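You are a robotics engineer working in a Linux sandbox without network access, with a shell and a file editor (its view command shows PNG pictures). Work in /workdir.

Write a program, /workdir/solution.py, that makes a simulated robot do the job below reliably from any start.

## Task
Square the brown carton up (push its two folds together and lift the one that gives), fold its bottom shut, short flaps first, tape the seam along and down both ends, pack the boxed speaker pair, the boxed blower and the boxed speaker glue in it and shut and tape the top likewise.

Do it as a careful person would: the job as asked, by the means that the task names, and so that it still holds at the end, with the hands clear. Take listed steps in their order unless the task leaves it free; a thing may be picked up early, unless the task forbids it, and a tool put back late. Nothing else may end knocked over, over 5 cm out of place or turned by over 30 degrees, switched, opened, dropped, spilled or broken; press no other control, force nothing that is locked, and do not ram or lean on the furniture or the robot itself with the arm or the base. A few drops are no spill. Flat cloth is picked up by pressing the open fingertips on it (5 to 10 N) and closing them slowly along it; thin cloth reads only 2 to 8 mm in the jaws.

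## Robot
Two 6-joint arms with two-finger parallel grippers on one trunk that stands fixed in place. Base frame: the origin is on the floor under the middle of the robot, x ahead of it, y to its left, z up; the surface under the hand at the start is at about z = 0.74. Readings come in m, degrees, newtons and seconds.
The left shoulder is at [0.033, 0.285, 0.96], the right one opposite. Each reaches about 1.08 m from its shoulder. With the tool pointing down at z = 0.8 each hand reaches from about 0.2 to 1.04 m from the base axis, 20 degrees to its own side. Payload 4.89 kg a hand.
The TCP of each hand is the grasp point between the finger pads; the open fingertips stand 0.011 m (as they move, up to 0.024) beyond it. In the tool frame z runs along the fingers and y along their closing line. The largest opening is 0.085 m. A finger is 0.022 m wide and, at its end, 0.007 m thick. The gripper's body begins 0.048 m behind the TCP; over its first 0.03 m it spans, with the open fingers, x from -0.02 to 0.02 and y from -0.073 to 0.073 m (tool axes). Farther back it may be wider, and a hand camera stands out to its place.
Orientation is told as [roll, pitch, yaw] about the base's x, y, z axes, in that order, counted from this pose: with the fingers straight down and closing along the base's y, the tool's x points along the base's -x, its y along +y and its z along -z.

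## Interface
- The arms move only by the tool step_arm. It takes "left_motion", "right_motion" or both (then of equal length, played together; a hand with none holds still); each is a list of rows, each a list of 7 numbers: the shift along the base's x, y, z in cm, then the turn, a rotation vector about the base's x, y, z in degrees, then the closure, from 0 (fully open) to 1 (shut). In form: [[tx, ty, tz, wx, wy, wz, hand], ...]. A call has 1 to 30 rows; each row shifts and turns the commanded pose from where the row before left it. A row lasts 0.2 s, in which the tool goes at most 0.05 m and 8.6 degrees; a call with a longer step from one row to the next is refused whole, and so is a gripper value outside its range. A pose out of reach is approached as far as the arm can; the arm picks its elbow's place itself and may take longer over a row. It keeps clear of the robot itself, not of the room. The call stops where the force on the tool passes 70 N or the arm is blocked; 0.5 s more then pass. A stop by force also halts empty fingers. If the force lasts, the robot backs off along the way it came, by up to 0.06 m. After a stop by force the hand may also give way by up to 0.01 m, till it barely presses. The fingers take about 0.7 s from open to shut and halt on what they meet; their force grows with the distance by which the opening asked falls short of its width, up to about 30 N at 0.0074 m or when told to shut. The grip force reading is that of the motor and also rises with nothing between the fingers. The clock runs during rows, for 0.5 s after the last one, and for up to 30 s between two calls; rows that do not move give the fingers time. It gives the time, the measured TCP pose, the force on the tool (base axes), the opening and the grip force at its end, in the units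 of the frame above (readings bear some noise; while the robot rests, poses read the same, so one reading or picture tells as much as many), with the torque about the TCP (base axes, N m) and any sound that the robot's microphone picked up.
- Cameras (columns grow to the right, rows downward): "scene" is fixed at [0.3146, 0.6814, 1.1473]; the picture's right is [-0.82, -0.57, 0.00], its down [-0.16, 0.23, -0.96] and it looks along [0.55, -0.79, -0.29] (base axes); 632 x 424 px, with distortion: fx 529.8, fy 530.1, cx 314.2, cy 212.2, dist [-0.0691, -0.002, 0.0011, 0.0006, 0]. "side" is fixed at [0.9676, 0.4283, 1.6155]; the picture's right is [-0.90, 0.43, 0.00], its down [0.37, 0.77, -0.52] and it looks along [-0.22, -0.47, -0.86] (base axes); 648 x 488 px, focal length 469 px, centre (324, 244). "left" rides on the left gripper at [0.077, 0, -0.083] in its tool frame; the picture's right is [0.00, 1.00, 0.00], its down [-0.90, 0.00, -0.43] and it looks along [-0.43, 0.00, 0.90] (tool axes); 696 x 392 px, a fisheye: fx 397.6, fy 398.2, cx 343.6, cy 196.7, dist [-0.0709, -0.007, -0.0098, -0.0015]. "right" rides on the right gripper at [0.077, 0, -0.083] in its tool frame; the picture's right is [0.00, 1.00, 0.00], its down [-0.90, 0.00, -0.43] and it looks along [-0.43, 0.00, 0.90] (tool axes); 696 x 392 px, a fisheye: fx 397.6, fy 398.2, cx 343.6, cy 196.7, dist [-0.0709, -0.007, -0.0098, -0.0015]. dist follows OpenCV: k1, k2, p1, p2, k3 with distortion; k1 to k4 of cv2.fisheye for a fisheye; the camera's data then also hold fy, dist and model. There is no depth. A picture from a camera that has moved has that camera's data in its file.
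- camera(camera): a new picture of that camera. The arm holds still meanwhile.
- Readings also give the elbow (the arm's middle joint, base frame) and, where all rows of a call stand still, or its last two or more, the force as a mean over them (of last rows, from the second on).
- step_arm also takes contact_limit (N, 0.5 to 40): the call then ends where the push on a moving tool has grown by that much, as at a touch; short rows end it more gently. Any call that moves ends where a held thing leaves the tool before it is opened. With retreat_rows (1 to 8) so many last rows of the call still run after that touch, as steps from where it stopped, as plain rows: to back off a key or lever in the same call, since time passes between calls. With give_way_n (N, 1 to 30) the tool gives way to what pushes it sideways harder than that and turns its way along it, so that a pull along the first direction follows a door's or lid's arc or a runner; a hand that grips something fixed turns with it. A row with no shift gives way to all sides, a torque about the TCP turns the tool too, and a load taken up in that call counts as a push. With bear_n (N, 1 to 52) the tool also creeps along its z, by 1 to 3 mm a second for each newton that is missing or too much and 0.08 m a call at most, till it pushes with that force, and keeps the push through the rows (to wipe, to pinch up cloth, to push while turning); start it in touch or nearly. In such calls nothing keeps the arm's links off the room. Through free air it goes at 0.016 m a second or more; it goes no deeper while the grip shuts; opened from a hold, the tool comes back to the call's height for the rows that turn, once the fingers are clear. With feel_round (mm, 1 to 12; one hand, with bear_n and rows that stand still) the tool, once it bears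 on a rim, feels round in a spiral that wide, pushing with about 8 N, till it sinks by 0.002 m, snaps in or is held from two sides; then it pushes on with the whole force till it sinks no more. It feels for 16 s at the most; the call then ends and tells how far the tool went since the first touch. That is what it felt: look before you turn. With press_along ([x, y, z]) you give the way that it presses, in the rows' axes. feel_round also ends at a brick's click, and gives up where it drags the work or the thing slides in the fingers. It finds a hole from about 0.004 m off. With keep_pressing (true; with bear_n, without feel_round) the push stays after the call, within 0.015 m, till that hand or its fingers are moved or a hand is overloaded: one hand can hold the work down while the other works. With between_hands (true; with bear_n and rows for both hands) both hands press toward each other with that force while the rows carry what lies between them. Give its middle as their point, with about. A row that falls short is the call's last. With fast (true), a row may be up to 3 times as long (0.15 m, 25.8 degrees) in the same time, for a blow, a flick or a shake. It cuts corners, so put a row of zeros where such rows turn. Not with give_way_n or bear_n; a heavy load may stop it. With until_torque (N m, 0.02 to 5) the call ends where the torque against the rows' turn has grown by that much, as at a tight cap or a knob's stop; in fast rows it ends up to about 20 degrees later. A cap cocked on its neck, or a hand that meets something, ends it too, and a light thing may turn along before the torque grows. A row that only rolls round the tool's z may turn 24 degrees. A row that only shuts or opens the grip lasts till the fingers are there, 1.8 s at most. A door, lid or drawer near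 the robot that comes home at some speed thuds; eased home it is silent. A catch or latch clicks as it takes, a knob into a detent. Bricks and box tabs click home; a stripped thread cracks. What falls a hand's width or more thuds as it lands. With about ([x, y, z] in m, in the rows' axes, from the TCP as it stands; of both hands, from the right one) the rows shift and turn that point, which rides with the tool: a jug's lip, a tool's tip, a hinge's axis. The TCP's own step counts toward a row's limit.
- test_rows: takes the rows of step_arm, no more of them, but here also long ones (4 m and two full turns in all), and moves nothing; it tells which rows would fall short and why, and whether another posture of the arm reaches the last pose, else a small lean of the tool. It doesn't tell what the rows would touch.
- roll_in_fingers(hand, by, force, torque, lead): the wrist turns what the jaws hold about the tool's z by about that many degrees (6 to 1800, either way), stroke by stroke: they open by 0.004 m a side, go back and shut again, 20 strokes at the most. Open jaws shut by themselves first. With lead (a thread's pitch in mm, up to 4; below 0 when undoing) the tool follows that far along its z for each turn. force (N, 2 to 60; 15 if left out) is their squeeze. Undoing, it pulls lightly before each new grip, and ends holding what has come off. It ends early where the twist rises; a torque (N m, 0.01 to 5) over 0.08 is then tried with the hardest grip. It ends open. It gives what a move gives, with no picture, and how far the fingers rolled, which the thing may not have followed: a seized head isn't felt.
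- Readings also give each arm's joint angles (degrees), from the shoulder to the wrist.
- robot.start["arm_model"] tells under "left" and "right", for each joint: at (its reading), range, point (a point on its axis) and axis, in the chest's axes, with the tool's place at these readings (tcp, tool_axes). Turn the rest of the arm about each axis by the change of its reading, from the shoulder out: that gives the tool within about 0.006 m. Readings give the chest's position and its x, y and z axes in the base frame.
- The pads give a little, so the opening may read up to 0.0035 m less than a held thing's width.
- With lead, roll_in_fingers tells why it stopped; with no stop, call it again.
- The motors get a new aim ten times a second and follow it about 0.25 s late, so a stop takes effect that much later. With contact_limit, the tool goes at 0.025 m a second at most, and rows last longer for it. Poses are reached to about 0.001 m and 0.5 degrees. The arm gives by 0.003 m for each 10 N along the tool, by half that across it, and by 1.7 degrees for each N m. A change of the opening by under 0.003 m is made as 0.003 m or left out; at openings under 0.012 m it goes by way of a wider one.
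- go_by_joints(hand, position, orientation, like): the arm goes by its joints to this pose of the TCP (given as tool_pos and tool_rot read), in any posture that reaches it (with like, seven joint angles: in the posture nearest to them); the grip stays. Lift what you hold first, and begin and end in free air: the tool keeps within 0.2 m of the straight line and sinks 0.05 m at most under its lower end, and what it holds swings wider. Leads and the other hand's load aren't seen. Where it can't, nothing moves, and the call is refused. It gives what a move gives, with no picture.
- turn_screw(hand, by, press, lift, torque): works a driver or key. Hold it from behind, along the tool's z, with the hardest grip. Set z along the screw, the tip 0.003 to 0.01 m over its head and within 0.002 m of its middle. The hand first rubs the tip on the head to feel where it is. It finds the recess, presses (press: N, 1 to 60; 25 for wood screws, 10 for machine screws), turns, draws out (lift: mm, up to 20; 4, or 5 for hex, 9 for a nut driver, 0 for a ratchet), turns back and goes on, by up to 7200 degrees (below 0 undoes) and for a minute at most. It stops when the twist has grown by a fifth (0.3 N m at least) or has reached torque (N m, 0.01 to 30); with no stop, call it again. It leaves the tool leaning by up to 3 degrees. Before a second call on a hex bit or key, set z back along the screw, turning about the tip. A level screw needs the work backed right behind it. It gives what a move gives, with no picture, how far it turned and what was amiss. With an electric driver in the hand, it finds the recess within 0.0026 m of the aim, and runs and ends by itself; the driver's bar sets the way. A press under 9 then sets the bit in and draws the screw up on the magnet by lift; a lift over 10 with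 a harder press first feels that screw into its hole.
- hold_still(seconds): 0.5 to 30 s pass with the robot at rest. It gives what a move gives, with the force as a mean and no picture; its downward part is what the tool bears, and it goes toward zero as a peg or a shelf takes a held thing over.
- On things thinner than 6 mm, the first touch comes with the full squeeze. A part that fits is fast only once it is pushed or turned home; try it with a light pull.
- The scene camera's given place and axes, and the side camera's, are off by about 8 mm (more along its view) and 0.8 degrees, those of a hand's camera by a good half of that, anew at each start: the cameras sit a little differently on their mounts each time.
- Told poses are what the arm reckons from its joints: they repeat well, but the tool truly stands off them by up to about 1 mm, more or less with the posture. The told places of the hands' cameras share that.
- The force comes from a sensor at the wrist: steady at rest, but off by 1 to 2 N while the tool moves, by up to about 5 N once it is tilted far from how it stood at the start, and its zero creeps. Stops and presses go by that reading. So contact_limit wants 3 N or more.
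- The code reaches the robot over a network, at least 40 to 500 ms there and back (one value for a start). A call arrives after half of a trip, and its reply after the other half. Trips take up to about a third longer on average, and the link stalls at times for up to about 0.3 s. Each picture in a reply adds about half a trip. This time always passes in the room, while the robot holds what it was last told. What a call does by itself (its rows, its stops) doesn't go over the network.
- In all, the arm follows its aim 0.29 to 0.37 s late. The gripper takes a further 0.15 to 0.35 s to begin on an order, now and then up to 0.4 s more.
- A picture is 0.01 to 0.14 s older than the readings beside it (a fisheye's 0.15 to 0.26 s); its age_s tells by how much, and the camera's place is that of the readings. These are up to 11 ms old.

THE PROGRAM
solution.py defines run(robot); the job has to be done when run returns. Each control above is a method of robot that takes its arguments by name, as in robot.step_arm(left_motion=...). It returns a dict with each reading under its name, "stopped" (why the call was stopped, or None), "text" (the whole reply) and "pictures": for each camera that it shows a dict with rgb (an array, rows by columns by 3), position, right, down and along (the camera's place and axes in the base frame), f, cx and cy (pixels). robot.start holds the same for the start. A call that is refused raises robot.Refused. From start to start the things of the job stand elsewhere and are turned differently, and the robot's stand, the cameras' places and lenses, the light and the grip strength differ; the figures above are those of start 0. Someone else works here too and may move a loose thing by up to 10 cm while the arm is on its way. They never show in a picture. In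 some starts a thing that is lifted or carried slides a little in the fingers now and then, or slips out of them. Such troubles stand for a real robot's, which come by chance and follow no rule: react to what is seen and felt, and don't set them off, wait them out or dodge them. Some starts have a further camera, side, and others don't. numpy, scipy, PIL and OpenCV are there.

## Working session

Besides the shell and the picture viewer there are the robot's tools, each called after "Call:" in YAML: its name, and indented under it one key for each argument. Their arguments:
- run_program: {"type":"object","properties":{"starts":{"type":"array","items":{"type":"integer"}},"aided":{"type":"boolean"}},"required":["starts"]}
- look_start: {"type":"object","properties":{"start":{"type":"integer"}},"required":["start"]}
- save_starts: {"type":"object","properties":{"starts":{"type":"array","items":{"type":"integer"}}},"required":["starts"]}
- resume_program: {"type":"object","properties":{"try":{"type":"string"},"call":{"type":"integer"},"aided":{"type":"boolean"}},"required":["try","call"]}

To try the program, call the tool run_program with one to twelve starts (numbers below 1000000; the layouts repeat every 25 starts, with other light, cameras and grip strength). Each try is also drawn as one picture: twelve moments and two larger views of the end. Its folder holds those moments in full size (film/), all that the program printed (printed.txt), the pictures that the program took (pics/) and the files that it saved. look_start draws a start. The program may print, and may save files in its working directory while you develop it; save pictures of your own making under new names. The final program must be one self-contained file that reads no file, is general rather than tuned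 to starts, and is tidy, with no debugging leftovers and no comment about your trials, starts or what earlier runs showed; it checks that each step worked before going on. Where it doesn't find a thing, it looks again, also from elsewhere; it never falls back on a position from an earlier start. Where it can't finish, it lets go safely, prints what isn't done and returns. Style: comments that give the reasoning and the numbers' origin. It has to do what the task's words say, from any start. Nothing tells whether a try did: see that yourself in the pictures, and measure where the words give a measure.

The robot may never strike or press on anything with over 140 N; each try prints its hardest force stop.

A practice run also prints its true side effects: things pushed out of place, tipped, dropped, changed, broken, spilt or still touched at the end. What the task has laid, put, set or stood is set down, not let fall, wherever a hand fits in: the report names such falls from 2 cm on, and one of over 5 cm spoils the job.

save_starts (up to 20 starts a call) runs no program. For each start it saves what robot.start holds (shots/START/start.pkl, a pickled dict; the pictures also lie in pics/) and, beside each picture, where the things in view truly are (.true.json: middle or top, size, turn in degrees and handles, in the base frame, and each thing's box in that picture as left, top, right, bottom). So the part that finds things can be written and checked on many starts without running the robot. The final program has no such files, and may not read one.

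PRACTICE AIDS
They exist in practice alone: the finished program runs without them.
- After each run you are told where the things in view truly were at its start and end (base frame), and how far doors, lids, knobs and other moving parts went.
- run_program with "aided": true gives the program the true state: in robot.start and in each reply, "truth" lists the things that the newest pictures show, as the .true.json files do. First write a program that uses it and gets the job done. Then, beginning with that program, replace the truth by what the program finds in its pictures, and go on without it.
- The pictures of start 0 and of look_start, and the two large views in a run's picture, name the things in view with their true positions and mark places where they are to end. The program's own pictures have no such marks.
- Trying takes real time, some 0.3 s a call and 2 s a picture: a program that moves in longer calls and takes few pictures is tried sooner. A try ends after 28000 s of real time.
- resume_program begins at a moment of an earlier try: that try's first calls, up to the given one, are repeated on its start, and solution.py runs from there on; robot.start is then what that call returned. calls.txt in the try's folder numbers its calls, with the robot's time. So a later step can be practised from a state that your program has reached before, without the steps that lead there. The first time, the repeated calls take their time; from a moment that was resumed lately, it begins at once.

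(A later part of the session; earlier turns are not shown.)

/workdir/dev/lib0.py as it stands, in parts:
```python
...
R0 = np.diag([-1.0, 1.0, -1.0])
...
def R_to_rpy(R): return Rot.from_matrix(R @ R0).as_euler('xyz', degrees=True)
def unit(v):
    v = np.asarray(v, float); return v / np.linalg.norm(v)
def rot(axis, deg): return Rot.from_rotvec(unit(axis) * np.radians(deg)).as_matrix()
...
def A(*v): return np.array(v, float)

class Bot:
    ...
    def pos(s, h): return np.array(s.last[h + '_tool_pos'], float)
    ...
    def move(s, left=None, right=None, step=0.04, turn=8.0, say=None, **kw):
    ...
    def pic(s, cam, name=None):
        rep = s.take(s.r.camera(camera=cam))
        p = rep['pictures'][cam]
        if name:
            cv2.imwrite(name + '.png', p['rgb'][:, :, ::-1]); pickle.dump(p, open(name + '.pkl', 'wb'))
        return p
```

```bash
cd /workdir/runs/003_start1; ls . pics; head -c 5000 printed.txt; cat calls.txt | cut -c1-200; python3 -c "
import cv2,numpy as np
ims=[cv2.imread(n+'.png') for n in ['gun_top','gun_top2','gun_top3','gun_top4']]
cv2.imwrite('/workdir/tmp/a.png',cv2.resize(np.vstack([np.hstack(ims[:2]),np.hstack(ims[2:])]),None,fx=1.3,fy=1.3,interpolation=cv2.INTER_CUBIC))
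cv2.imwrite('/workdir/tmp/b.png',cv2.resize(cv2.imread('card.png'),None,fx=2,fy=2,interpolation=cv2.INTER_CUBIC))"
```

```text
.:
calls.txt
card.pkl
card.png
film
film.png
gun_top.pkl
gun_top.png
gun_top2.pkl
gun_top2.png
gun_top3.pkl
gun_top3.png
gun_top4.pkl
gun_top4.png
pics
printed.txt
solution.py

pics:
000_left.json
000_left.png
000_right.json
000_right.png
000_scene.json
000_scene.png
000_side.json
000_side.png
002_right.json
002_right.png
004_right.json
004_right.png
007_right.json
007_right.png
009_right.json
009_right.png
013_right.json
013_right.png
014_right.json
014_right.png
dict_keys(['stopped', 'text', 'clock', 'left_tool_pos', 'left_tool_rot', 'left_wrist_force', 'left_wrist_torque', 'left_width', 'left_grasp_force', 'left_joint angles', 'left_elbow', 'right_tool_pos', 'right_tool_rot', 'right_wrist_force', 'right_wrist_torque', 'right_width', 'right_grasp_force', 'right_joint angles', 'right_elbow', 'chest position', 'chest axes', 'truth', 'pictures', 'arm_model'])
<class 'list'>
['Refused', 'start']
{'name': 'red tape gun', 'centre': [0.947, -0.529, 0.769], 'size': [0.307, 0.125, 0.058], 'yaw': 28.0, 'tilt': 0, 'foot_top_z': [0.74, 0.798], 'handles': [[0.873, -0.589, 0.769]]}
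above t=2.7 stopped: None right p=[0.9069, -0.529, 0.9695] r=[0.1, 0.2, 0.1] F=[-0.1, -0.5, 0.2] w=0.0851 g=0
clock: 2.7
left_tool_pos: [0.6407, 0.1761, 0.9757]
left_tool_rot: [0.0, -0.1, 0.0]
left_wrist_force: [0.0, 0.1, 0.1]
left_wrist_torque: [-0.01, -0.01, -0.01]
left_width: 0.0851
left_grasp_force: 0.2
left_joint angles: [10.5, 20.5, 0.0, 90.5, 111.1, 90.0, 10.5]
left_elbow: [0.2051, 0.3859, 1.3579]
right_tool_pos: [0.9069, -0.529, 0.9695]
right_tool_rot: [0.1, 0.2, 0.1]
right_wrist_force: [-0.1, -0.5, 0.2]
right_wrist_torque: [0.07, -0.02, 0.01]
right_width: 0.0851
right_grasp_force: 0.0
right_joint angles: [-16.4, 56.0, 0.0, 31.9, 87.8, 90.0, -16.5]
right_elbow: [0.4, -0.513, 1.1981]
right joints allow a turn about the tool's z of: [190.0, -150.0]
chest position: [0.0001, 0.0001, 0.9602]
chest axes: [[1.0, 0.0, -0.0001], [0.0, 1.0, 0.0], [0.0001, 0.0, 1.0]]
dict_keys(['stopped', 'text', 'clock', 'left_tool_pos', 'left_tool_rot', 'left_wrist_force', 'left_wrist_torque', 'left_width', 'left_grasp_force', 'left_joint angles', 'left_elbow', 'right_tool_pos', 'right_tool_rot', 'right_wrist_force', 'right_wrist_torque', 'right_width', 'right_grasp_force', 'right_joint angles', 'right_elbow', "right joints allow a turn about the tool's z of", 'chest position', 'chest axes', 'truth', 'pictures']) []
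above2 t=4.1 stopped: None right p=[0.9211, -0.5294, 0.961] r=[0.0, 4.7, 0.1] F=[-0.2, -0.4, 0.6] w=0.0851 g=0
above3 t=5.6 stopped: None right p=[0.9207, -0.5278, 0.9579] r=[-0.1, 5.0, 0.0] F=[-0.4, -0.2, 0.5] w=0.0851 g=0
above4 t=7.0 stopped: None right p=[0.917, -0.5304, 0.9482] r=[-0.1, 6.4, 0.0] F=[0.9, 0.0, 0.9] w=0.0851 g=0
up t=9.0 stopped: None right p=[0.8863, -0.5593, 1.019] r=[0.0, 0.0, 0.1] F=[-0.2, 0.3, 0.6] w=0.0851 g=0
card t=11.7 stopped: None right p=[0.8801, -0.2002, 1.02] r=[-0.2, -29.6, -0.2] F=[-0.7, -0.2, 0.5] w=0.0851 g=0
taken dict_keys(['stopped', 'text', 'taken', 'truth', 'pictures'])
{'name': 'brown carton', 'centre': [0.825, -0.181, 0.742], 'size': [0.22, 0.101, 0.004], 'yaw': -98.0, 'tilt': 0, 'foot_top_z': [0.74, 0.743]}
{'name': 'boxed speaker pair', 'centre': [1.012, 0.18, 0.755], 'size': [0.15, 0.052, 0.03], 'yaw': -15.0, 'tilt': 0, 'foot_top_z': [0.74, 0.77]}
{'name': 'brown carton inside', 'top': [0.781, -0.175, 0.818], 'size': [0.208, 0.138], 'yaw': -98.0}
{'name': 'boxed blower', 'centre': [0.847, 0.049, 0.755], 'size': [0.078, 0.056, 0.03], 'yaw': 53.0, 'tilt': 0, 'foot_top_z': [0.74, 0.77]}
{'name': 'boxed speaker glue', 'centre': [0.97, -0.025, 0.758], 'size': [0.05, 0.05, 0.036], 'yaw': 63.0, 'tilt': 0, 'foot_top_z': [0.74, 0.776]}
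{'name': 'brown carton back bottom flap', 'centre': [0.717, -0.317, 0.751], 'handles': [[0.682, -0.349, 0.751]], 'moves': 'turns', 'axis': [-0.14, -0.99, 0.0], 'pivot': [0.755, -0.323, 0.751], 'now': 0.0, 'shut_open': [90.0, 0.0]}
{'name': 'brown carton back wall', 'centre': [0.805, -0.33, 0.751], 'moves': 'turns', 'axis': [-0.99, 0.14, 0.0], 'pivot': [0.789, -0.439, 0.749], 'now': 178.0, 'shut_open': [90.0, 0.0]}
{'name': 'brown carton front bottom flap', 'centre': [0.737, -0.169, 0.742], 'handles': [[0.713, -0.129, 0.742]], 'moves': 'turns', 'axis': [0.14, 0.99, 0.0], 'pivot': [0.775, -0.174, 0.742], 'now': 0.0, 'shut_open': [90.0, 0.0]}
{'name': 'brown carton left bottom flap', 'centre': [0.746, -0.135, 0.748], 'handles': [[0.713, -0.154, 0.749]], 'moves': 'turns', 'axis': [-0.14, -0.99, 0.03], 'pivot': [0.784, -0.14, 0.748], 'now': 0.0, 'shut_open': [90.0, 0.0]}
{'name': 'brown carton back top flap', 'centre': [0.893, -0.342, 0.751], 'handles': [[0.922, -0.346, 0.751]], 'moves': 'turns', 'axis': [0.14, 0.99, 0.0], 'pivot': [0.855, -0.337, 0.751], 'now': 0.0, 'shut_open': [90.0, 0.0]}
{'name': 'brown carton left wall', 'centre': [0.83, -0.146, 0.748], 'moves': 'turns', 'axis': [-0.99, 0.14, 0.0], 'pivot': [0.82, -0.221, 0.749], 'now': 2.0, 'shut_open': [90.0, 0.0]}
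{'name': 'brown carton front top flap', 'centre': [0.913, -0.194, 0.742], 'handles': [[0.943, -0.198, 0.742]], 'moves': 'turns', 'axis': [-0.14, -0.99, 0.0], 'pivot': [0.876, -0.188, 0.742], 'now': 0.0, 'shut_open': [90.0, 0.0]}
{'name': 'brown carton left top flap', 'centre': [0.914, -0.158, 0.748], 'handles': [[0.944, -0.162, 0.748]], 'moves': 'turns', 'axis': [0.14, 0.99, -0.03], 'pivot': [0.877, -0.153, 0.748], 'now': 0.0, 'shut_open': [90.0, 0.0]}
{'name': 'red tape gu1 2.7 s step_arm
2 2.9 s camera
3 4.1 s step_arm
4 4.3 s camera
5 5.6 s step_arm
6 5.8 s camera
7 7.0 s step_arm
8 7.2 s camera
9 9.0 s step_arm
10 11.7 s step_arm
11 11.9 s camera
12 12.3 s camera
```

View /workdir/tmp/a.png

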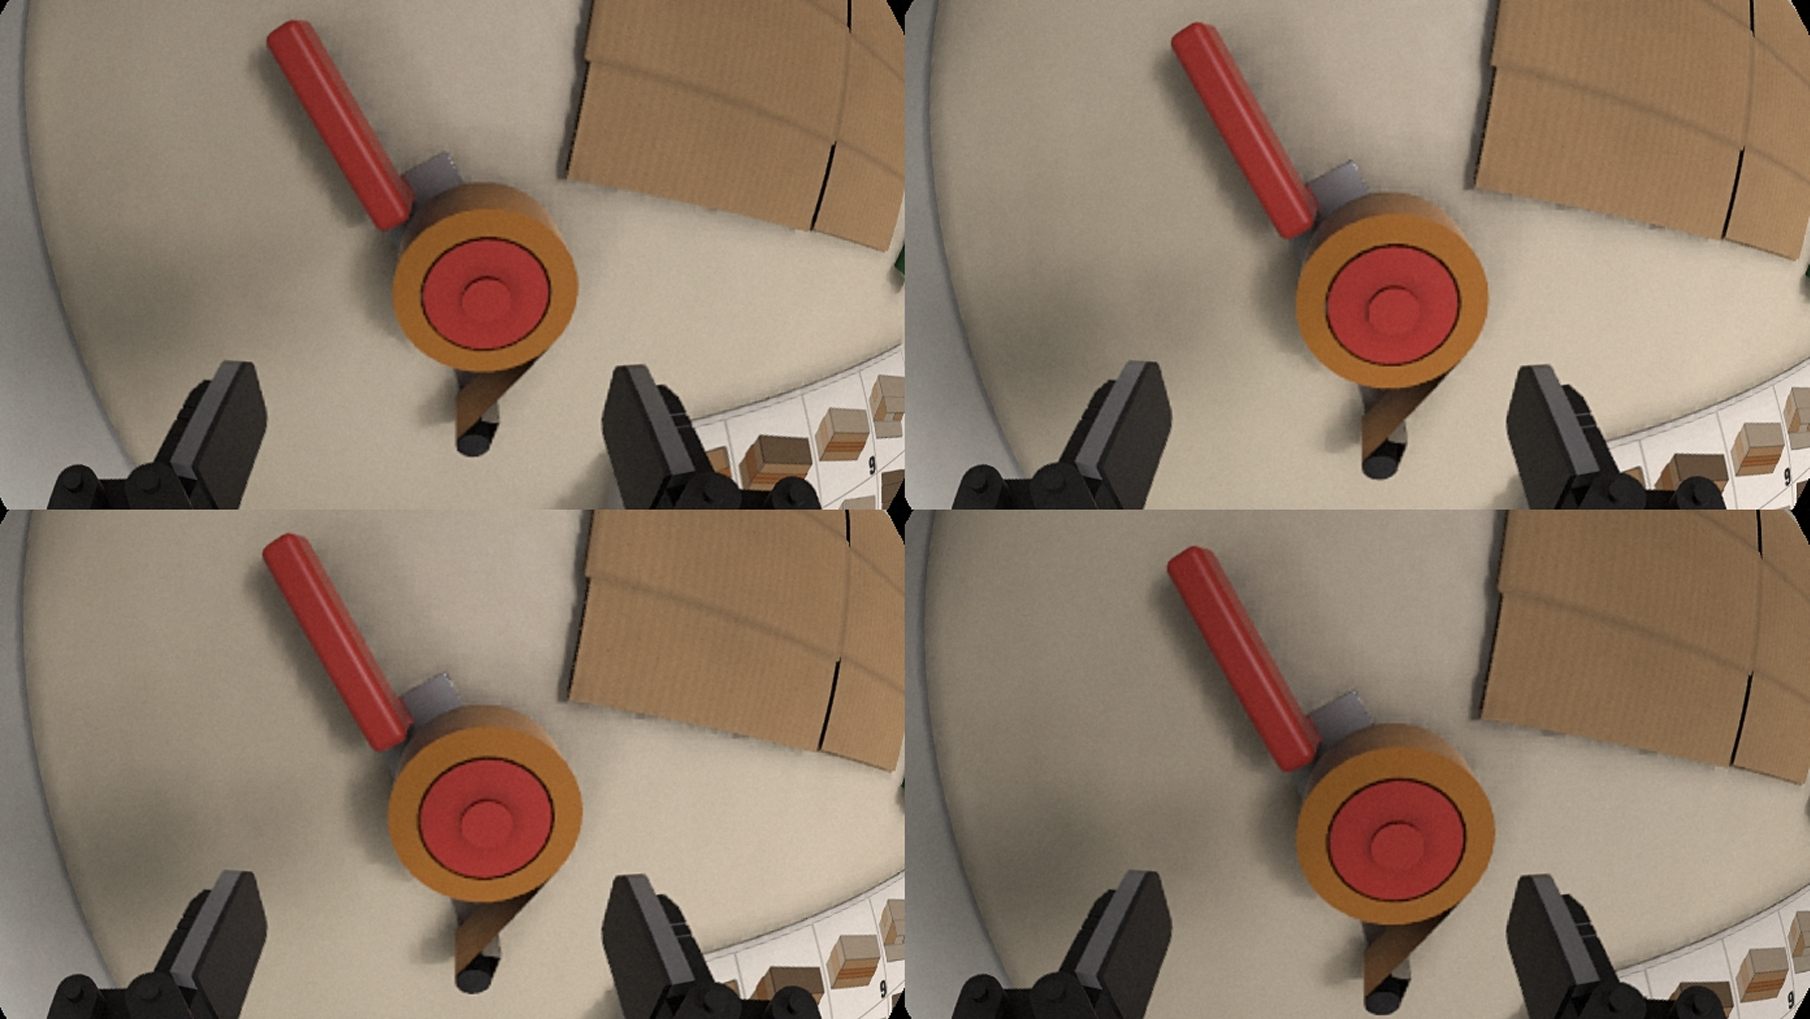

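View /workdir/tmp/b.png

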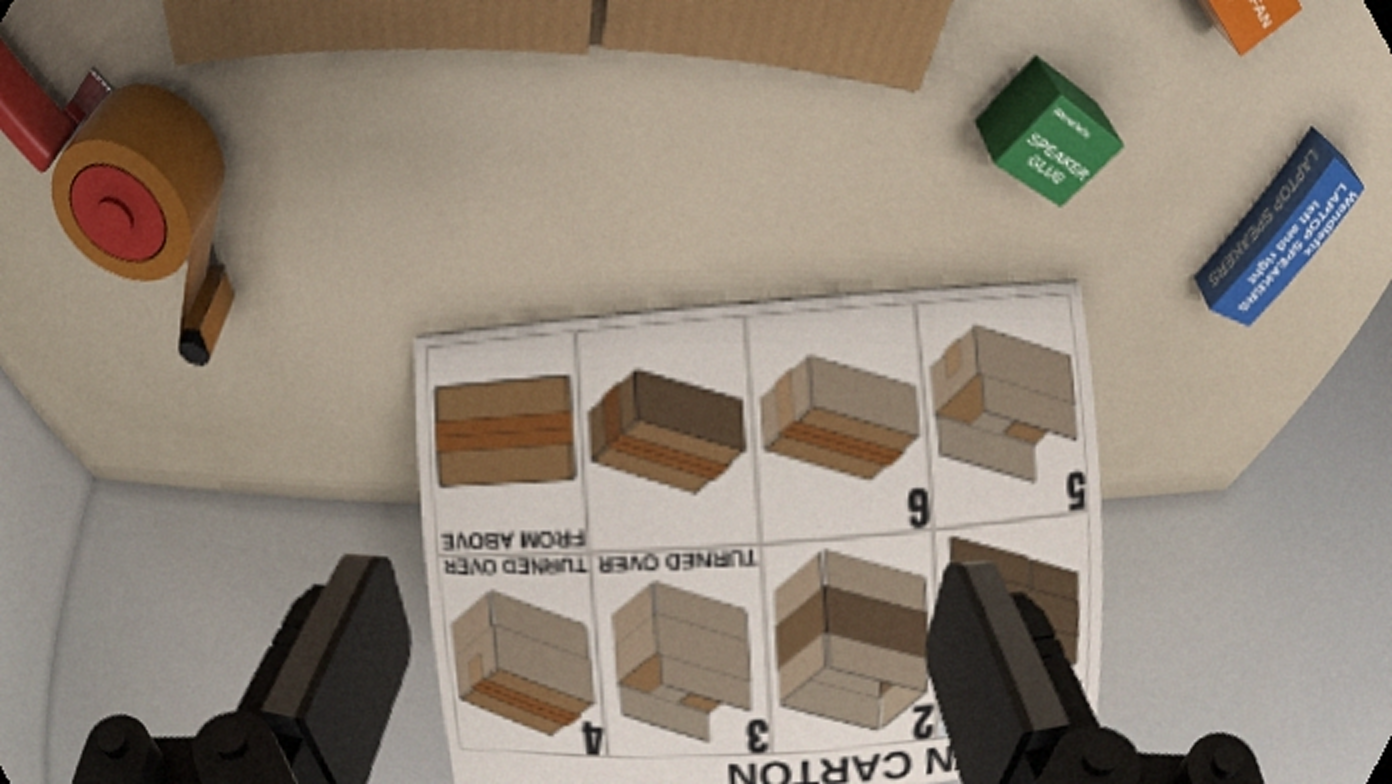

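```bash
cd /workdir/dev; cat > kin.py <<'EOF'

class Kin:
    """Forward and closed-form inverse kinematics of a UR-type arm, from robot.start['arm_model']."""
    def __init__(s, start, h):
        m = start['arm_model'][h]; idx = [0, 1, 3, 4, 5, 6]
        c = np.array(start['chest position'])
        s.at = np.array(m['at'])[idx]; s.rng = np.array(m['range'])[idx]
        s.pt = np.array(m['point'])[idx] + c; s.ax = np.array([unit(a) for a in np.array(m['axis'])[idx]])
        s.tcp = np.array(m['tcp']) + c; s.Rt = np.array(m['tool_axes']).T
    def fk(s, q, full=False):
        R = np.eye(3); t = np.zeros(3); pts = []; axs = []
        for i in range(6):
            pts.append(R @ s.pt[i] + t); axs.append(R @ s.ax[i])
            Ri = rot(s.ax[i], q[i] - s.at[i])
            t = R @ (s.pt[i] - Ri @ s.pt[i]) + t; R = R @ Ri
        p = R @ s.tcp + t
        return (p, R @ s.Rt, np.array(pts), np.array(axs)) if full else (p, R @ s.Rt)
    def ik(s, p, R, q0, iters=40):
        q = np.array(q0, float)
        for _ in range(iters):
            p1, R1, pts, axs = s.fk(q, True)
            e = np.r_[p - p1, 0.3 * Rot.from_matrix(R @ R1.T).as_rotvec()]
            if np.linalg.norm(e) < 2e-4: return q, True
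            J = np.vstack([np.cross(axs, p1 - pts).T, 0.3 * axs.T])
            dq = np.degrees(np.linalg.solve(J.T @ J + 1e-5 * np.eye(6), J.T @ e))
            q = np.clip(q + dq * min(1, 20 / np.abs(dq).max()), s.rng[:, 0], s.rng[:, 1])
        return q, False
def q6(rep, h): return np.array(rep[h + '_joint angles'])[[0, 1, 3, 4, 5, 6]]
EOF
cat lib0.py kin.py > l.py; python3 - <<'EOF'
from l import *
d=pickle.load(open('../shots/0/start.pkl','rb'))
np.set_printoptions(precision=4,suppress=True)
for h in ['left','right']:
    k=Kin(d,h)
    p,R,pts,axs=k.fk([0,0,0,0,0,0],True); print(h,p,R,pts,axs,sep='\n')
    p,R,pts,axs=k.fk([0,0,90,90,90,0],True); print(h,p,R_to_rpy(R),pts,axs,sep='\n')
k=Kin(d,'right'); print(k.fk([-16.4,56,31.9,87.8,90,-16.5]))
EOF
python3 - <<'EOF'
import pickle,json,numpy as np
# layout frame angle from the leaflet, where seen
for s in range(25):
    seen={}
    for c in ['side','scene','left','right']:
        d=json.load(open(f'/workdir/shots/{s}/pics/000_{c}.true.json'))
        for t in d['things']: seen[t['name']]=t
    print(s,[ (n,t['centre'],t['yaw']) for n,t in seen.items() if n in('carton leaflet','red tape gun')])
EOF
```

```text
left
[0.1598 0.0439 1.7771]
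[[-1.      0.0001  0.0001]
 [-0.0001 -0.0001 -1.    ]
 [-0.0001 -1.      0.0001]]
[[0.0598 0.42   0.96  ]
 [0.0598 0.2821 0.96  ]
 [0.0598 0.413  1.385 ]
 [0.0598 0.413  1.777 ]
 [0.0598 0.286  1.777 ]
 [0.1598 0.186  1.7771]]
[[ 0.      0.     -1.    ]
 [-0.0001  1.      0.    ]
 [-0.0001  1.     -0.    ]
 [ 0.0001 -1.      0.    ]
 [ 1.      0.0001  0.    ]
 [-0.0001  1.     -0.0001]]
left
[0.5518 0.286  1.1429]
[-0.0034 -0.0024  0.0015]
[[0.0598 0.42   0.96  ]
 [0.0598 0.2821 0.96  ]
 [0.0598 0.413  1.385 ]
 [0.4518 0.413  1.385 ]
 [0.4518 0.286  1.385 ]
 [0.5518 0.286  1.285 ]]
[[ 0.      0.     -1.    ]
 [-0.0001  1.      0.    ]
 [-0.0001  1.     -0.    ]
 [ 0.0001 -1.     -0.    ]
 [ 1.      0.0001  0.    ]
 [-0.      0.0001  1.    ]]
right
[ 0.1598 -0.0439  1.7769]
[[-1.     -0.      0.0001]
 [ 0.0001 -0.0001  1.    ]
 [-0.      1.      0.0001]]
[[ 0.0598 -0.42    0.96  ]
 [ 0.0598 -0.282   0.96  ]
 [ 0.0598 -0.413   1.385 ]
 [ 0.0598 -0.413   1.7769]
 [ 0.0598 -0.286   1.7769]
 [ 0.1598 -0.186   1.777 ]]
[[ 0.      0.      1.    ]
 [ 0.0001  1.      0.    ]
 [ 0.0001  1.     -0.    ]
 [-0.0001 -1.      0.    ]
 [-1.      0.0001 -0.    ]
 [ 0.0001  1.      0.0001]]
right
[ 0.5517 -0.286   1.1429]
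[ 0.0054  0.0019 -0.0057]
[[ 0.0598 -0.42    0.96  ]
 [ 0.0598 -0.282   0.96  ]
 [ 0.0598 -0.413   1.385 ]
 [ 0.4518 -0.4131  1.385 ]
 [ 0.4518 -0.286   1.385 ]
 [ 0.5518 -0.286   1.285 ]]
[[ 0.      0.      1.    ]
 [ 0.0001  1.      0.    ]
 [ 0.0001  1.     -0.    ]
 [-0.0001 -1.      0.    ]
 [-1.      0.0001 -0.    ]
 [-0.      0.0001 -1.    ]]
(array([ 0.9069, -0.5297,  0.9697]), array([[-1.    , -0.0016, -0.0017],
       [-0.0016,  1.    ,  0.0006],
       [ 0.0017,  0.0006, -1.    ]]))
0 []
1 [('red tape gun', [0.947, -0.529, 0.769], 28.0)]
2 []
3 []
4 []
5 []
6 []
7 []
8 []
9 []
10 []
11 [('red tape gun', [0.882, -0.515, 0.769], 3.0)]
12 []
13 [('red tape gun', [0.908, -0.531, 0.769], 12.0)]
14 []
15 []
16 []
17 []
18 []
19 []
20 []
21 []
22 []
23 []
24 [('red tape gun', [0.818, -0.589, 0.769], 13.0)]
```

```bash
cd /workdir/dev; cat >> lib0.py <<'EOF'

CAM_T = A(0.077, 0, -0.083)
CAM_AX = np.array([[0, 1, 0], [-0.9028, 0, -0.4301], [-0.4301, 0, 0.9028]]).T   # right, down, along in tool axes
def look_pose(eye, target, right):
    al = unit(np.asarray(target) - eye); r = np.asarray(right, float); r = unit(r - al * (r @ al))
    R = np.column_stack([r, np.cross(al, r), al]) @ CAM_AX.T
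    R = Rot.from_matrix(R).as_matrix()
    return np.asarray(eye) - R @ CAM_T, R
EOF
cat > e2.py <<'EOF'
def run(robot):
    b = Bot(robot)
    g = b.truth['red tape gun']; c = A(*g['centre']); yaw = g['yaw']
    Rg = rot([0, 0, 1], yaw); u, v = Rg[:, 0], Rg[:, 1]; z = A(0, 0, 1)
    def G(a, bb, cc): return c + a * u + bb * v + cc * z
    views = [(G(0, 0, 0.27), G(0, 0, 0), v),
             (G(0.03, -0.03, 0.17), G(0.11, -0.04, 0), v),
             (G(0.02, 0.17, 0.12), G(0.12, -0.04, -0.01), v - u),
             (G(-0.12, 0.15, 0.14), G(-0.02, 0.03, -0.02), v + u),
             (G(-0.08, -0.05, 0.18), G(-0.02, 0.0, -0.02), v),
             (G(-0.02, -0.18, 0.12), G(0.10, -0.04, -0.01), v + u),
             ]
    for i, (e, t, r) in enumerate(views):
        if i == 2: r = v + u
        if i == 5: r = v - u
        p, R = look_pose(e, t, r)
        b.move(right=[(A(*b.pos('right')[:2], 0.95), None), (A(p[0], p[1], 0.95), R), (p, R)], say='v%d %s' % (i, p.round(3)))
        b.pic('right', 'v%d' % i)
    hd = A(*g['handles'][0])
    R = Rg @ R0
    b.move(right=[(A(*b.pos('right')[:2], 0.95), None), (hd + 0.12 * z + 0.03 * u, R), (hd + 0.03 * u, R)], say='at handle')
    b.move(right=[(None, None, 1.0, 6)], say='grip')
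    b.pic('right', 'held')
    b.move(right=[(hd + 0.03 * u + 0.2 * z, R)], say='lift')
    print(b.last['right_wrist_torque'], b.truth['red tape gun'])
    b.pic('right', 'held2'); print(b.truth['red tape gun'])
EOF
cat lib0.py kin.py e2.py > ../solution.py
```

```text
(no output)
```

Call:
run_program:
  starts: [24]
  aided: true

```text
start 24: the program ran to its end; ended at 28 s after 17 calls; force stops 0; side effects: spares gun is still touched; picture: runs/004_start24/film.png
truly, at the start (base frame, m): brown carton middle [0.704, -0.16, 0.742], turned -90.0 degrees; boxed speaker pair middle [0.946, -0.048, 0.755], turned -102.0 degrees; brown carton inside top [0.659, -0.16, 0.818], turned -90.0 degrees; boxed blower middle [0.713, 0.082, 0.755], turned -160.0 degrees; boxed speaker glue middle [0.812, 0.091, 0.758], turned -96.0 degrees; brown carton right bottom flap middle [0.619, -0.345, 0.744], turned to -0.0 degrees (shut 90.0, open 0.0); brown carton back bottom flap middle [0.615, -0.31, 0.751], turned to 0.0 degrees (shut 90.0, open 0.0); brown carton back wall middle [0.704, -0.31, 0.751], turned to 178.0 degrees (shut 90.0, open 0.0); brown carton back top flap middle [0.793, -0.31, 0.751], turned to 0.0 degrees (shut 90.0, open 0.0); red tape gun middle [0.818, -0.589, 0.769], turned 13.0 degrees; brown carton front bottom flap middle [0.615, -0.16, 0.742], turned to 0.0 degrees (shut 90.0, open 0.0); brown carton left bottom flap middle [0.619, -0.125, 0.748], turned to 0.0 degrees (shut 90.0, open 0.0); brown carton left wall middle [0.704, -0.125, 0.748], turned to 2.0 degrees (shut 90.0, open 0.0); brown carton front top flap middle [0.793, -0.16, 0.742], turned to 0.0 degrees (shut 90.0, open 0.0); brown carton left top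 flap middle [0.789, -0.125, 0.748], turned to 0.0 degrees (shut 90.0, open 0.0)
truly, at the end (base frame, m): brown carton middle [0.704, -0.16, 0.742], turned -90.0 degrees; boxed speaker pair middle [0.946, -0.048, 0.755], turned -102.0 degrees; brown carton inside top [0.659, -0.16, 0.818], turned -90.0 degrees; boxed blower middle [0.713, 0.082, 0.755], turned -160.0 degrees; boxed speaker glue middle [0.812, 0.091, 0.758], turned -96.0 degrees; red tape gun middle [0.82, -0.588, 0.959], turned 13.0 degrees; brown carton right top flap middle [0.789, -0.345, 0.744], turned to -0.0 degrees (shut 90.0, open 0.0); brown carton right wall middle [0.704, -0.345, 0.744], turned to 2.0 degrees (shut 90.0, open 0.0); brown carton back top flap middle [0.793, -0.31, 0.751], turned to 0.0 degrees (shut 90.0, open 0.0); brown carton right bottom flap middle [0.619, -0.345, 0.744], turned to -0.0 degrees (shut 90.0, open 0.0); brown carton back wall middle [0.704, -0.31, 0.751], turned to 178.0 degrees (shut 90.0, open 0.0); brown carton left bottom flap middle [0.619, -0.125, 0.748], turned to 0.0 degrees (shut 90.0, open 0.0); brown carton back bottom flap middle [0.615, -0.31, 0.751], turned to 0.0 degrees (shut 90.0, open 0.0); brown carton left wall middle [0.704, -0.125, 0.748], turned to 2.0 degrees (shut 90.0, open 0.0); brown carton front bottom flap middle [0.615, -0.16, 0.742], turned to 0.0 degrees (shut 90.0, open 0.0); brown carton left top flap middle [0.789, -0.125, 0.748], turned to 0.0 degrees (shut 90.0, open 0.0)
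truly, parts that move: brown carton right bottom flap turns from 90 (shut) to 0 (open) degrees: -0 at the start, -0 to -0 on the way, -0 at the end; brown carton back bottom flap turns from 90 (shut) to 0 (open) degrees: 0 at the start, 0 to 0 on the way, 0 at the end; brown carton back wall turns from 90 (shut) to 0 (open) degrees: 178 at the start, 178 to 178 on the way, 178 at the end; brown carton back top flap turns from 90 (shut) to 0 (open) degrees: 0 at the start, 0 to 0 on the way, 0 at the end; brown carton front bottom flap turns from 90 (shut) to 0 (open) degrees: 0 at the start, 0 to 0 on the way, 0 at the end; brown carton left bottom flap turns from 90 (shut) to 0 (open) degrees: 0 at the start, 0 to 0 on the way, 0 at the end; brown carton left wall turns from 90 (shut) to 0 (open) degrees: 2 at the start, 2 to 2 on the way, 2 at the end; brown carton front top flap turns from 90 (shut) to 0 (open) degrees: 0 at the start, 0 to 0 on the way, 0 at the end
v0 [ 0.851 -0.581  0.931] t=2.6 stopped: None right p=[0.8376, -0.5721, 0.9492] r=[-0.1, 23.7, 12.2] F=[-0.1, 1.3, 1.5] w=0.0851 g=0
v1 [ 0.93  -0.6    0.856] t=4.9 stopped: None right p=[0.9291, -0.5996, 0.8565] r=[-2.9, 0.3, 11.4] F=[-0.3, -0.8, 0.6] w=0.0851 g=0
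v2 [ 0.873 -0.502  0.865] t=8.8 stopped: None right p=[0.8726, -0.5016, 0.8653] r=[-10.7, -34.5, -40.3] F=[-2.1, 0.1, -0.1] w=0.0851 g=0
v3 [ 0.748 -0.528  0.855] t=11.8 stopped: None right p=[0.7483, -0.5282, 0.8549] r=[-2.7, -18.8, -33.9] F=[-0.8, -0.7, -0.6] w=0.0851 g=0
v4 [ 0.807 -0.617  0.858] t=15.5 stopped: None right p=[0.8066, -0.6174, 0.8584] r=[13.0, 8.4, 19.1] F=[0.4, -0.1, 1.8] w=0.0851 g=0
v5 [ 0.89  -0.674  0.854] t=19.2 stopped: None right p=[0.8902, -0.6742, 0.8541] r=[2.4, -29.5, 59.9] F=[0.9, -0.7, 0.2] w=0.0851 g=0
at handle t=22.7 stopped: None right p=[0.7604, -0.6202, 0.7693] r=[0.1, 0.4, 12.8] F=[0.0, -0.5, 0.7] w=0.0851 g=0
grip t=25.4 stopped: None right p=[0.7603, -0.6201, 0.7692] r=[0.1, 0.4, 12.9] F=[-0.5, -0.4, 0.9] w=0.0221 g=27
lift t=27.6 stopped: None right p=[0.7601, -0.6198, 0.9692] r=[-0.1, 0.2, 12.8] F=[0.3, -0.6, -3.8] w=0.0221 g=27
[-0.06, 0.32, -0.02] {'name': 'red tape gun', 'centre': [0.82, -0.588, 0.959], 'size': [0.307, 0.125, 0.058], 'yaw': 13.0, 'tilt': 9, 'foot_top_z': [0.906, 1.012], 'handles': [[0.734, -0.625, 0.973]]}
{'name': 'red tape gun', 'centre': [0.82, -0.588, 0.959], 'size': [0.307, 0.125, 0.058], 'yaw': 13.0, 'tilt': 9, 'foot_top_z': [0.906, 1.011], 'handles': [[0.734, -0.625, 0.973]]}
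```

```bash
cd /workdir; cat > dev/sheet.py <<'EOF'
import sys, cv2, numpy as np
# usage: sheet.py out cols scale files...
out, cols, sc = sys.argv[1], int(sys.argv[2]), float(sys.argv[3])
ims = [cv2.imread(f) for f in sys.argv[4:]]
h = max(i.shape[0] for i in ims); w = max(i.shape[1] for i in ims)
r = []
for f, i in zip(sys.argv[4:], ims):
    c = np.zeros((h, w, 3), np.uint8); c[:i.shape[0], :i.shape[1]] = i
    c = cv2.resize(c, None, fx=sc, fy=sc, interpolation=cv2.INTER_CUBIC if sc > 1 else cv2.INTER_AREA)
    cv2.putText(c, f.split('/')[-1][:-4], (4, 14), 0, 0.5, (0, 255, 255), 1); r.append(c)
while len(r) % cols: r.append(np.zeros_like(r[0]))
cv2.imwrite(out, np.vstack([np.hstack(r[i:i + cols]) for i in range(0, len(r), cols)]))
EOF
cd runs/004_start24; python3 /workdir/dev/sheet.py /workdir/tmp/a.png 2 1.25 v0.png v1.png v2.png v3.png v4.png v5.png
```

```text
(no output)
```

View /workdir/tmp/a.png

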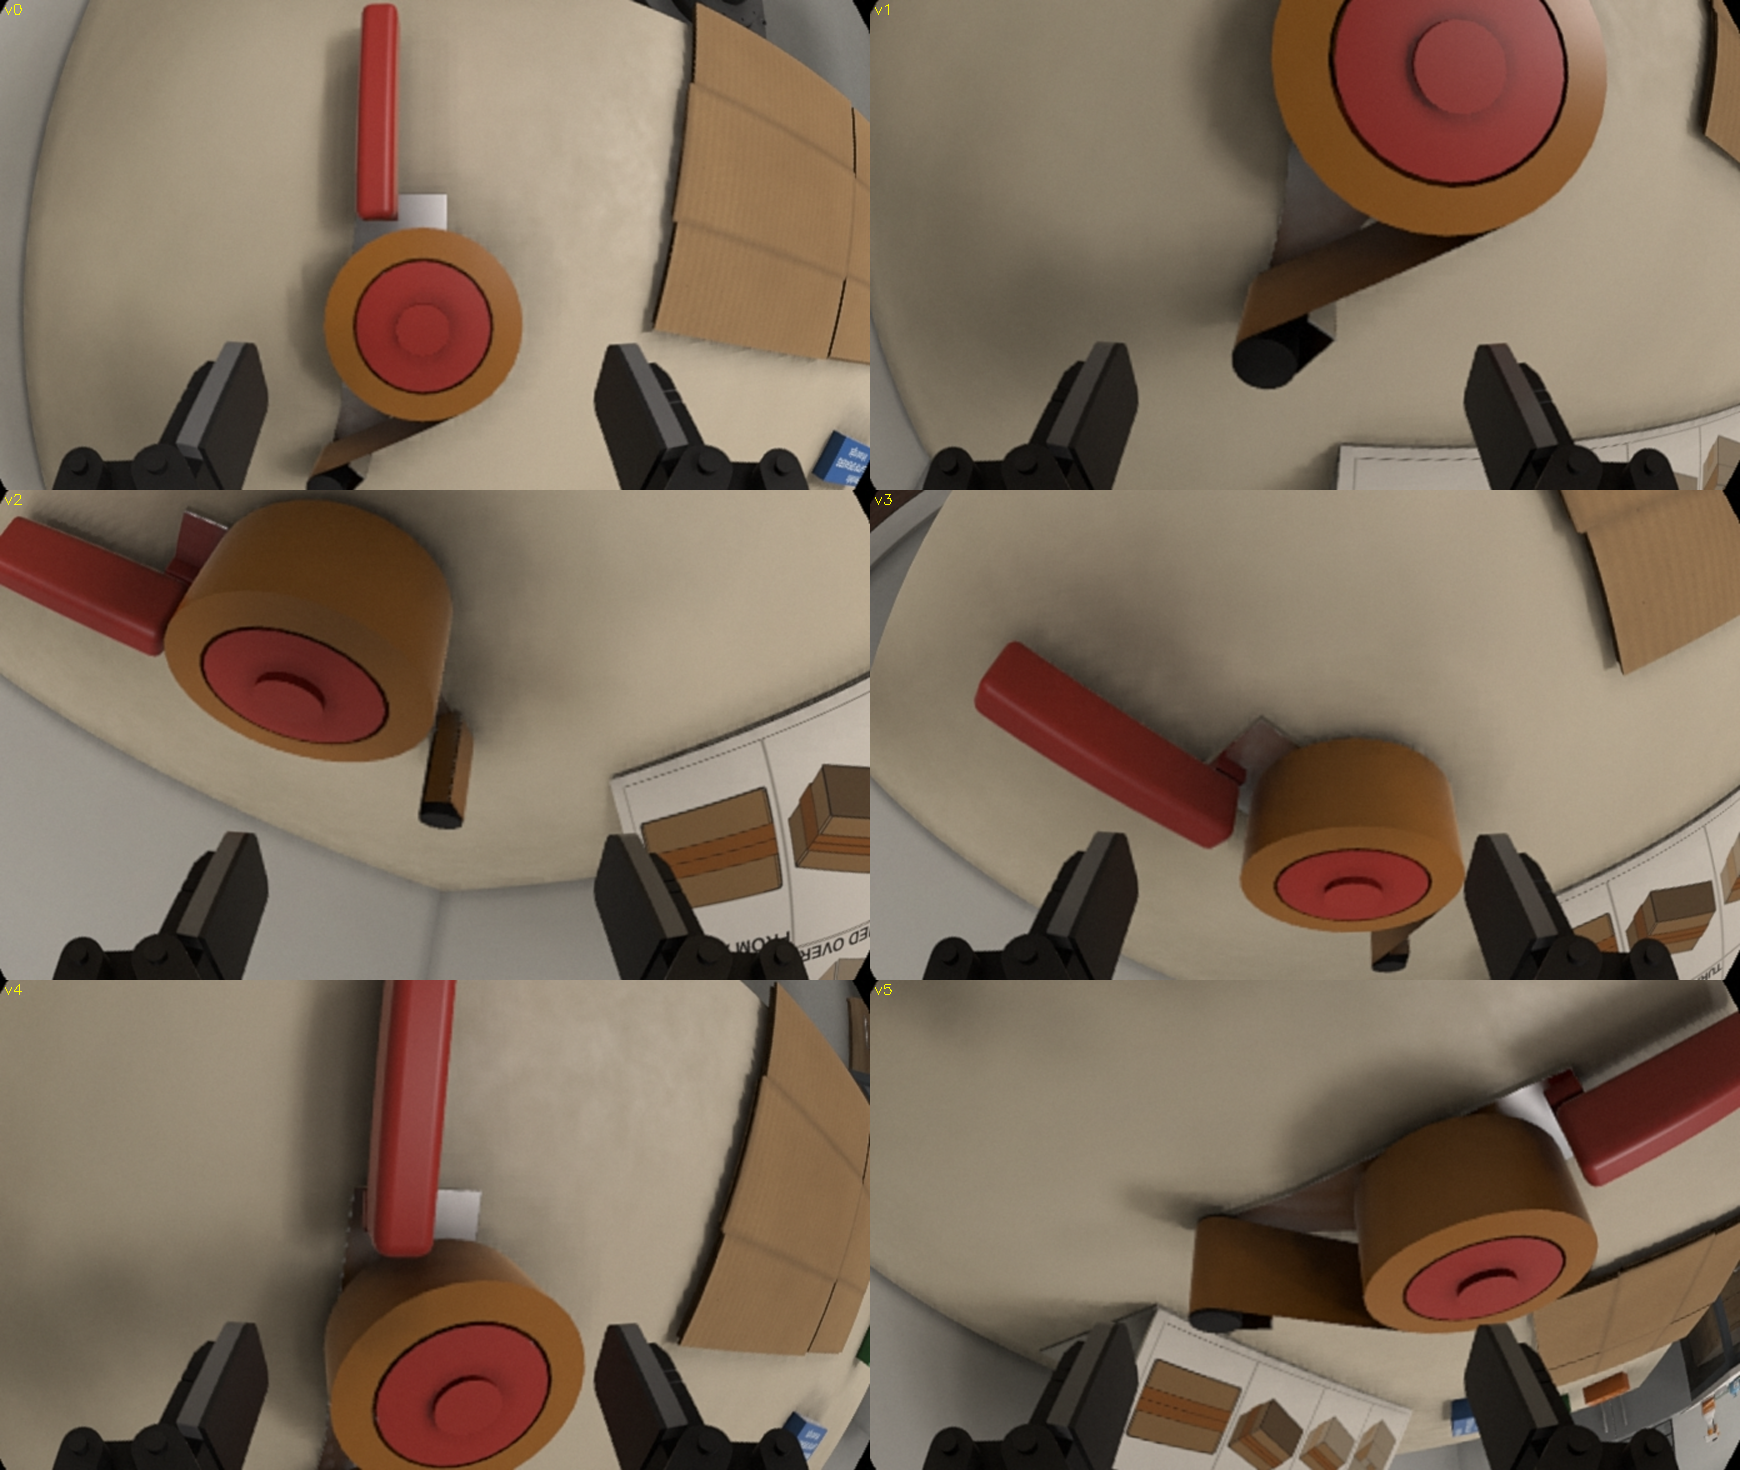

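```bash
cd /workdir/dev; cat >> lib0.py <<'EOF'

X, Y, Z = np.eye(3)
def state(b, tag='', cams=('side',), name=None):
    for c in cams: b.pic(c, (name + '_' + c) if name else None)
    T = b.truth
    def n(k): return '%4.0f' % T['brown carton ' + k]['now'] if 'brown carton ' + k in T else '   ?'
    c = T['brown carton']
    print('%-10s t=%.1f c=%s yaw=%s tilt=%s | walls r,b,l:%s%s%s | bot l,r,f,b:%s%s%s%s | top:%s%s%s%s' % (tag, b.last['clock'], c['centre'], c['yaw'], c['tilt'],
          n('right wall'), n('back wall'), n('left wall'), *[n(s + ' ' + e + ' flap') for e in ('bottom', 'top') for s in ('left', 'right', 'front', 'back')]))
EOF
cat > e3.py <<'EOF'
def run(robot):
    b = Bot(robot)
    cx = 0.704; yl = -0.05; yp = -0.27; zt = 0.74
    RL = rot(X, -25) @ R0      # left hand leans out to +y
    RR = rot(X, 35) @ R0       # right hand leans out to -y
    tipL = A(0, -0.007, 0.024)     # closed: inner edge of the tip
    tipR = A(0, -0.0425, 0.011)    # open: pad edge of the outer finger
    def PL(p): return p - RL @ tipL
    def PR(p): return p - RR @ tipR
    b.move(left=[(PL(A(cx, yl + 0.01, 0.85)), RL, 1.0)], right=[(PR(A(cx, -0.43, 0.85)), RR, 0.0)], say='above')
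    b.move(left=[(PL(A(cx, yl + 0.01, 0.76)),)], right=[(PR(A(cx, -0.43, 0.76)),)], say='low')
    b.move(left=[(PL(A(cx, yl + 0.01, 0.73)),)], step=0.003, contact_limit=4, say='touch')
    print('tip z', (b.pos('left') + RL @ tipL))
    b.move(right=[(PR(A(cx, -0.43, 0.73)),)], step=0.003, contact_limit=4, say='touch')
    print('tip z', (b.pos('right') + RR @ tipR))
    print([t['name'] for t in b.last['truth']])
    b.move(left=[(b.pos('left') + 0.0015 * Z,), (b.pos('left') + A(0, -0.009, 0.0015),)], right=[(b.pos('right') + 0.0015 * Z,)], say='lift')
    state(b, 'pre', ('side', 'scene'), 's0')
    z0 = (b.pos('right') + RR @ tipR)[2]
    b.move(right=[(PR(A(cx, -0.405, z0)),)], step=0.003, contact_limit=6, say='push')
    state(b, 'pushed', ('side',), 's1')
    y0 = (b.pos('right') + RR @ tipR)[1]
    for a in (10, 20, 40, 60, 90):
        r = 0.15
        b.move(right=[(PR(A(cx, y0 + r - r * np.cos(np.radians(a)), z0 + r * np.sin(np.radians(a)) - 0.01 * a / 90)),)], step=0.01, say='arc%d' % a)
        state(b, 'arc', ('side',), 's_%d' % a)
    b.move(right=[(b.pos('right') + A(0, -0.12, 0.03),)], step=0.02)
    state(b, 'released', ('side', 'scene'), 's2')
    robot.hold_still(seconds=10)
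    state(b, 'released', ('side',))
EOF
cat lib0.py kin.py e3.py > ../solution.py
```

```text
(no output)
```

Call:
run_program:
  starts: [24]
  aided: true

```text
start 24: the program ran to its end; ended at 35 s after 24 calls; force stops 1, the hardest at 76 N; side effects: none; picture: runs/005_start24/film.png
truly, at the start (base frame, m): brown carton middle [0.704, -0.16, 0.742], turned -90.0 degrees; boxed speaker pair middle [0.946, -0.048, 0.755], turned -102.0 degrees; brown carton inside top [0.659, -0.16, 0.818], turned -90.0 degrees; boxed blower middle [0.713, 0.082, 0.755], turned -160.0 degrees; boxed speaker glue middle [0.812, 0.091, 0.758], turned -96.0 degrees; brown carton right bottom flap middle [0.619, -0.345, 0.744], turned to -0.0 degrees (shut 90.0, open 0.0); brown carton back bottom flap middle [0.615, -0.31, 0.751], turned to 0.0 degrees (shut 90.0, open 0.0); brown carton back wall middle [0.704, -0.31, 0.751], turned to 178.0 degrees (shut 90.0, open 0.0); brown carton back top flap middle [0.793, -0.31, 0.751], turned to 0.0 degrees (shut 90.0, open 0.0); red tape gun middle [0.818, -0.589, 0.769], turned 13.0 degrees; brown carton front bottom flap middle [0.615, -0.16, 0.742], turned to 0.0 degrees (shut 90.0, open 0.0); brown carton left bottom flap middle [0.619, -0.125, 0.748], turned to 0.0 degrees (shut 90.0, open 0.0); brown carton left wall middle [0.704, -0.125, 0.748], turned to 2.0 degrees (shut 90.0, open 0.0); brown carton front top flap middle [0.793, -0.16, 0.742], turned to 0.0 degrees (shut 90.0, open 0.0); brown carton left top flap middle [0.789, -0.125, 0.748], turned to 0.0 degrees (shut 90.0, open 0.0)
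truly, at the end (base frame, m): brown carton middle [0.708, -0.119, 0.742], turned -90.0 degrees; boxed speaker pair middle [0.946, -0.048, 0.755], turned -102.0 degrees; brown carton inside top [0.664, -0.119, 0.819], turned -90.0 degrees; boxed blower middle [0.713, 0.082, 0.755], turned -160.0 degrees; boxed speaker glue middle [0.812, 0.091, 0.758], turned -96.0 degrees; brown carton left wall middle [0.708, -0.084, 0.748], turned to 2.0 degrees (shut 90.0, open 0.0); brown carton left top flap middle [0.793, -0.084, 0.748], turned to 0.2 degrees (shut 90.0, open 0.0); brown carton left bottom flap middle [0.623, -0.084, 0.748], turned to 0.2 degrees (shut 90.0, open 0.0); brown carton front top flap middle [0.797, -0.119, 0.742], turned to 0.0 degrees (shut 90.0, open 0.0); brown carton front bottom flap middle [0.619, -0.119, 0.742], turned to -0.1 degrees (shut 90.0, open 0.0); brown carton right wall middle [0.708, -0.304, 0.744], turned to 2.0 degrees (shut 90.0, open 0.0); brown carton back wall middle [0.708, -0.269, 0.751], turned to 178.0 degrees (shut 90.0, open 0.0); brown carton right bottom flap middle [0.623, -0.304, 0.744], turned to -0.1 degrees (shut 90.0, open 0.0); brown carton back top flap middle [0.797, -0.269, 0.751], turned to 0.5 degrees (shut 90.0, open 0.0); brown carton back bottom flap middle [0.619, -0.269, 0.751], turned to 0.5 degrees (shut 90.0, open 0.0); red tape gun middle [0.818, -0.589, 0.769], turned 13.0 degrees
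truly, parts that move: brown carton right bottom flap turns from 90 (shut) to 0 (open) degrees: -0 at the start, -0.1 to -0 on the way, -0.1 at the end; brown carton back bottom flap turns from 90 (shut) to 0 (open) degrees: 0 at the start, 0 to 0.5 on the way, 0.5 at the end; brown carton back wall turns from 90 (shut) to 0 (open) degrees: 178 at the start, 178 to 178 on the way, 178 at the end; brown carton back top flap turns from 90 (shut) to 0 (open) degrees: 0 at the start, 0 to 0.5 on the way, 0.5 at the end; brown carton front bottom flap turns from 90 (shut) to 0 (open) degrees: 0 at the start, -0.1 to 0 on the way, -0.1 at the end; brown carton left bottom flap turns from 90 (shut) to 0 (open) degrees: 0 at the start, 0 to 0.2 on the way, 0.2 at the end; brown carton left wall turns from 90 (shut) to 0 (open) degrees: 2 at the start, 2 to 2 on the way, 2 at the end; brown carton front top flap turns from 90 (shut) to 0 (open) degrees: 0 at the start, 0 to 0 on the way, 0 at the end
 'red tape gun', 'carton leaflet']
lift t=9.0 stopped: None left p=[0.7041, -0.0325, 0.7643] r=[-24.9, 0.0, -0.2] F=[0.2, 0.0, 0.7] w=0.0000 g=22 | right p=[0.7045, -0.4013, 0.7773] r=[34.9, -0.1, -0.2] F=[1.4, 0.0, -0.1] w=0.0851 g=0
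pre        t=9.0 c=[0.704, -0.16, 0.742] yaw=-90.0 tilt=0 | walls r,b,l:   ? 178   2 | bot l,r,f,b:   0  -0   0   0 | top:   0   ?   0   0
push t=11.7 stopped: stopped in row 9 (right hand): the force on the tool changed by as much as was asked; the commanded pose now lies on the row's line, as far along as the tool got right p=[0.704, -0.3847, 0.7775] r=[34.8, -0.1, -0.2] F=[1.3, -1.9, -0.4] w=0.0851 g=0
pushed     t=11.7 c=[0.705, -0.155, 0.742] yaw=-90.0 tilt=0 | walls r,b,l:   ? 178   2 | bot l,r,f,b:   0  -0   0   0 | top:   0   ?   0   0
arc10 t=13.2 stopped: None right p=[0.7033, -0.3833, 0.8012] r=[34.8, 0.0, -0.2] F=[0.9, -3.8, 0.0] w=0.0851 g=0
arc        t=13.2 c=[0.705, -0.155, 0.749] yaw=-90.0 tilt=4 | walls r,b,l:   ? 178   2 | bot l,r,f,b:   0  -0  -0   0 | top:   0   ?  -0   0
arc20 t=14.8 stopped: None right p=[0.7045, -0.3756, 0.8271] r=[34.8, -0.1, -0.1] F=[1.8, -3.0, 0.2] w=0.0851 g=1
arc        t=14.8 c=[0.705, -0.154, 0.759] yaw=-90.0 tilt=9 | walls r,b,l:   ? 178   2 | bot l,r,f,b:   0  -0  -0   0 | top:   0   ?  -0   0
arc40 t=16.7 stopped: None right p=[0.7032, -0.3491, 0.8691] r=[34.9, -0.1, -0.2] F=[1.3, -1.6, 0.5] w=0.0851 g=0
arc        t=16.7 c=[0.704, -0.151, 0.777] yaw=-90.0 tilt=18 | walls r,b,l:   ? 178   2 | bot l,r,f,b:   0  -0  -0   0 | top:   0   ?  -0   0
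arc60 t=18.8 stopped: None right p=[0.705, -0.3155, 0.9042] r=[34.1, -0.2, -0.3] F=[0.9, -16.1, 7.2] w=0.0867 g=2
arc        t=18.8 c=[0.706, -0.139, 0.789] yaw=-90.0 tilt=26 | walls r,b,l:   ? 178   2 | bot l,r,f,b:   0  -0  -0   0 | top:   0   ?  -0   0
arc90 t=21.3 stopped: stopped in row 9 (right hand): the force on the tool passed its limit at 76 N (the readings are from after the stop); the commanded pose is now the measured one right p=[0.7073, -0.2736, 0.9278] r=[31.0, -0.3, -0.4] F=[1.1, -5.2, 1.9] w=0.0860 g=1
arc        t=21.3 c=[0.708, -0.106, 0.797] yaw=-90.0 tilt=30 | walls r,b,l:   ? 178   2 | bot l,r,f,b:   0  -0  -0   0 | top:   0   ?  -0   0
released   t=23.6 c=[0.708, -0.119, 0.742] yaw=-90.0 tilt=0 | walls r,b,l:   ? 178   2 | bot l,r,f,b:   0  -0  -0   0 | top:   0   ?   0   0
released   t=23.6 c=[0.708, -0.119, 0.742] yaw=-90.0 tilt=0 | walls r,b,l:   ? 178   2 | bot l,r,f,b:   0  -0  -0   0 | top:   0   ?   0   0
```

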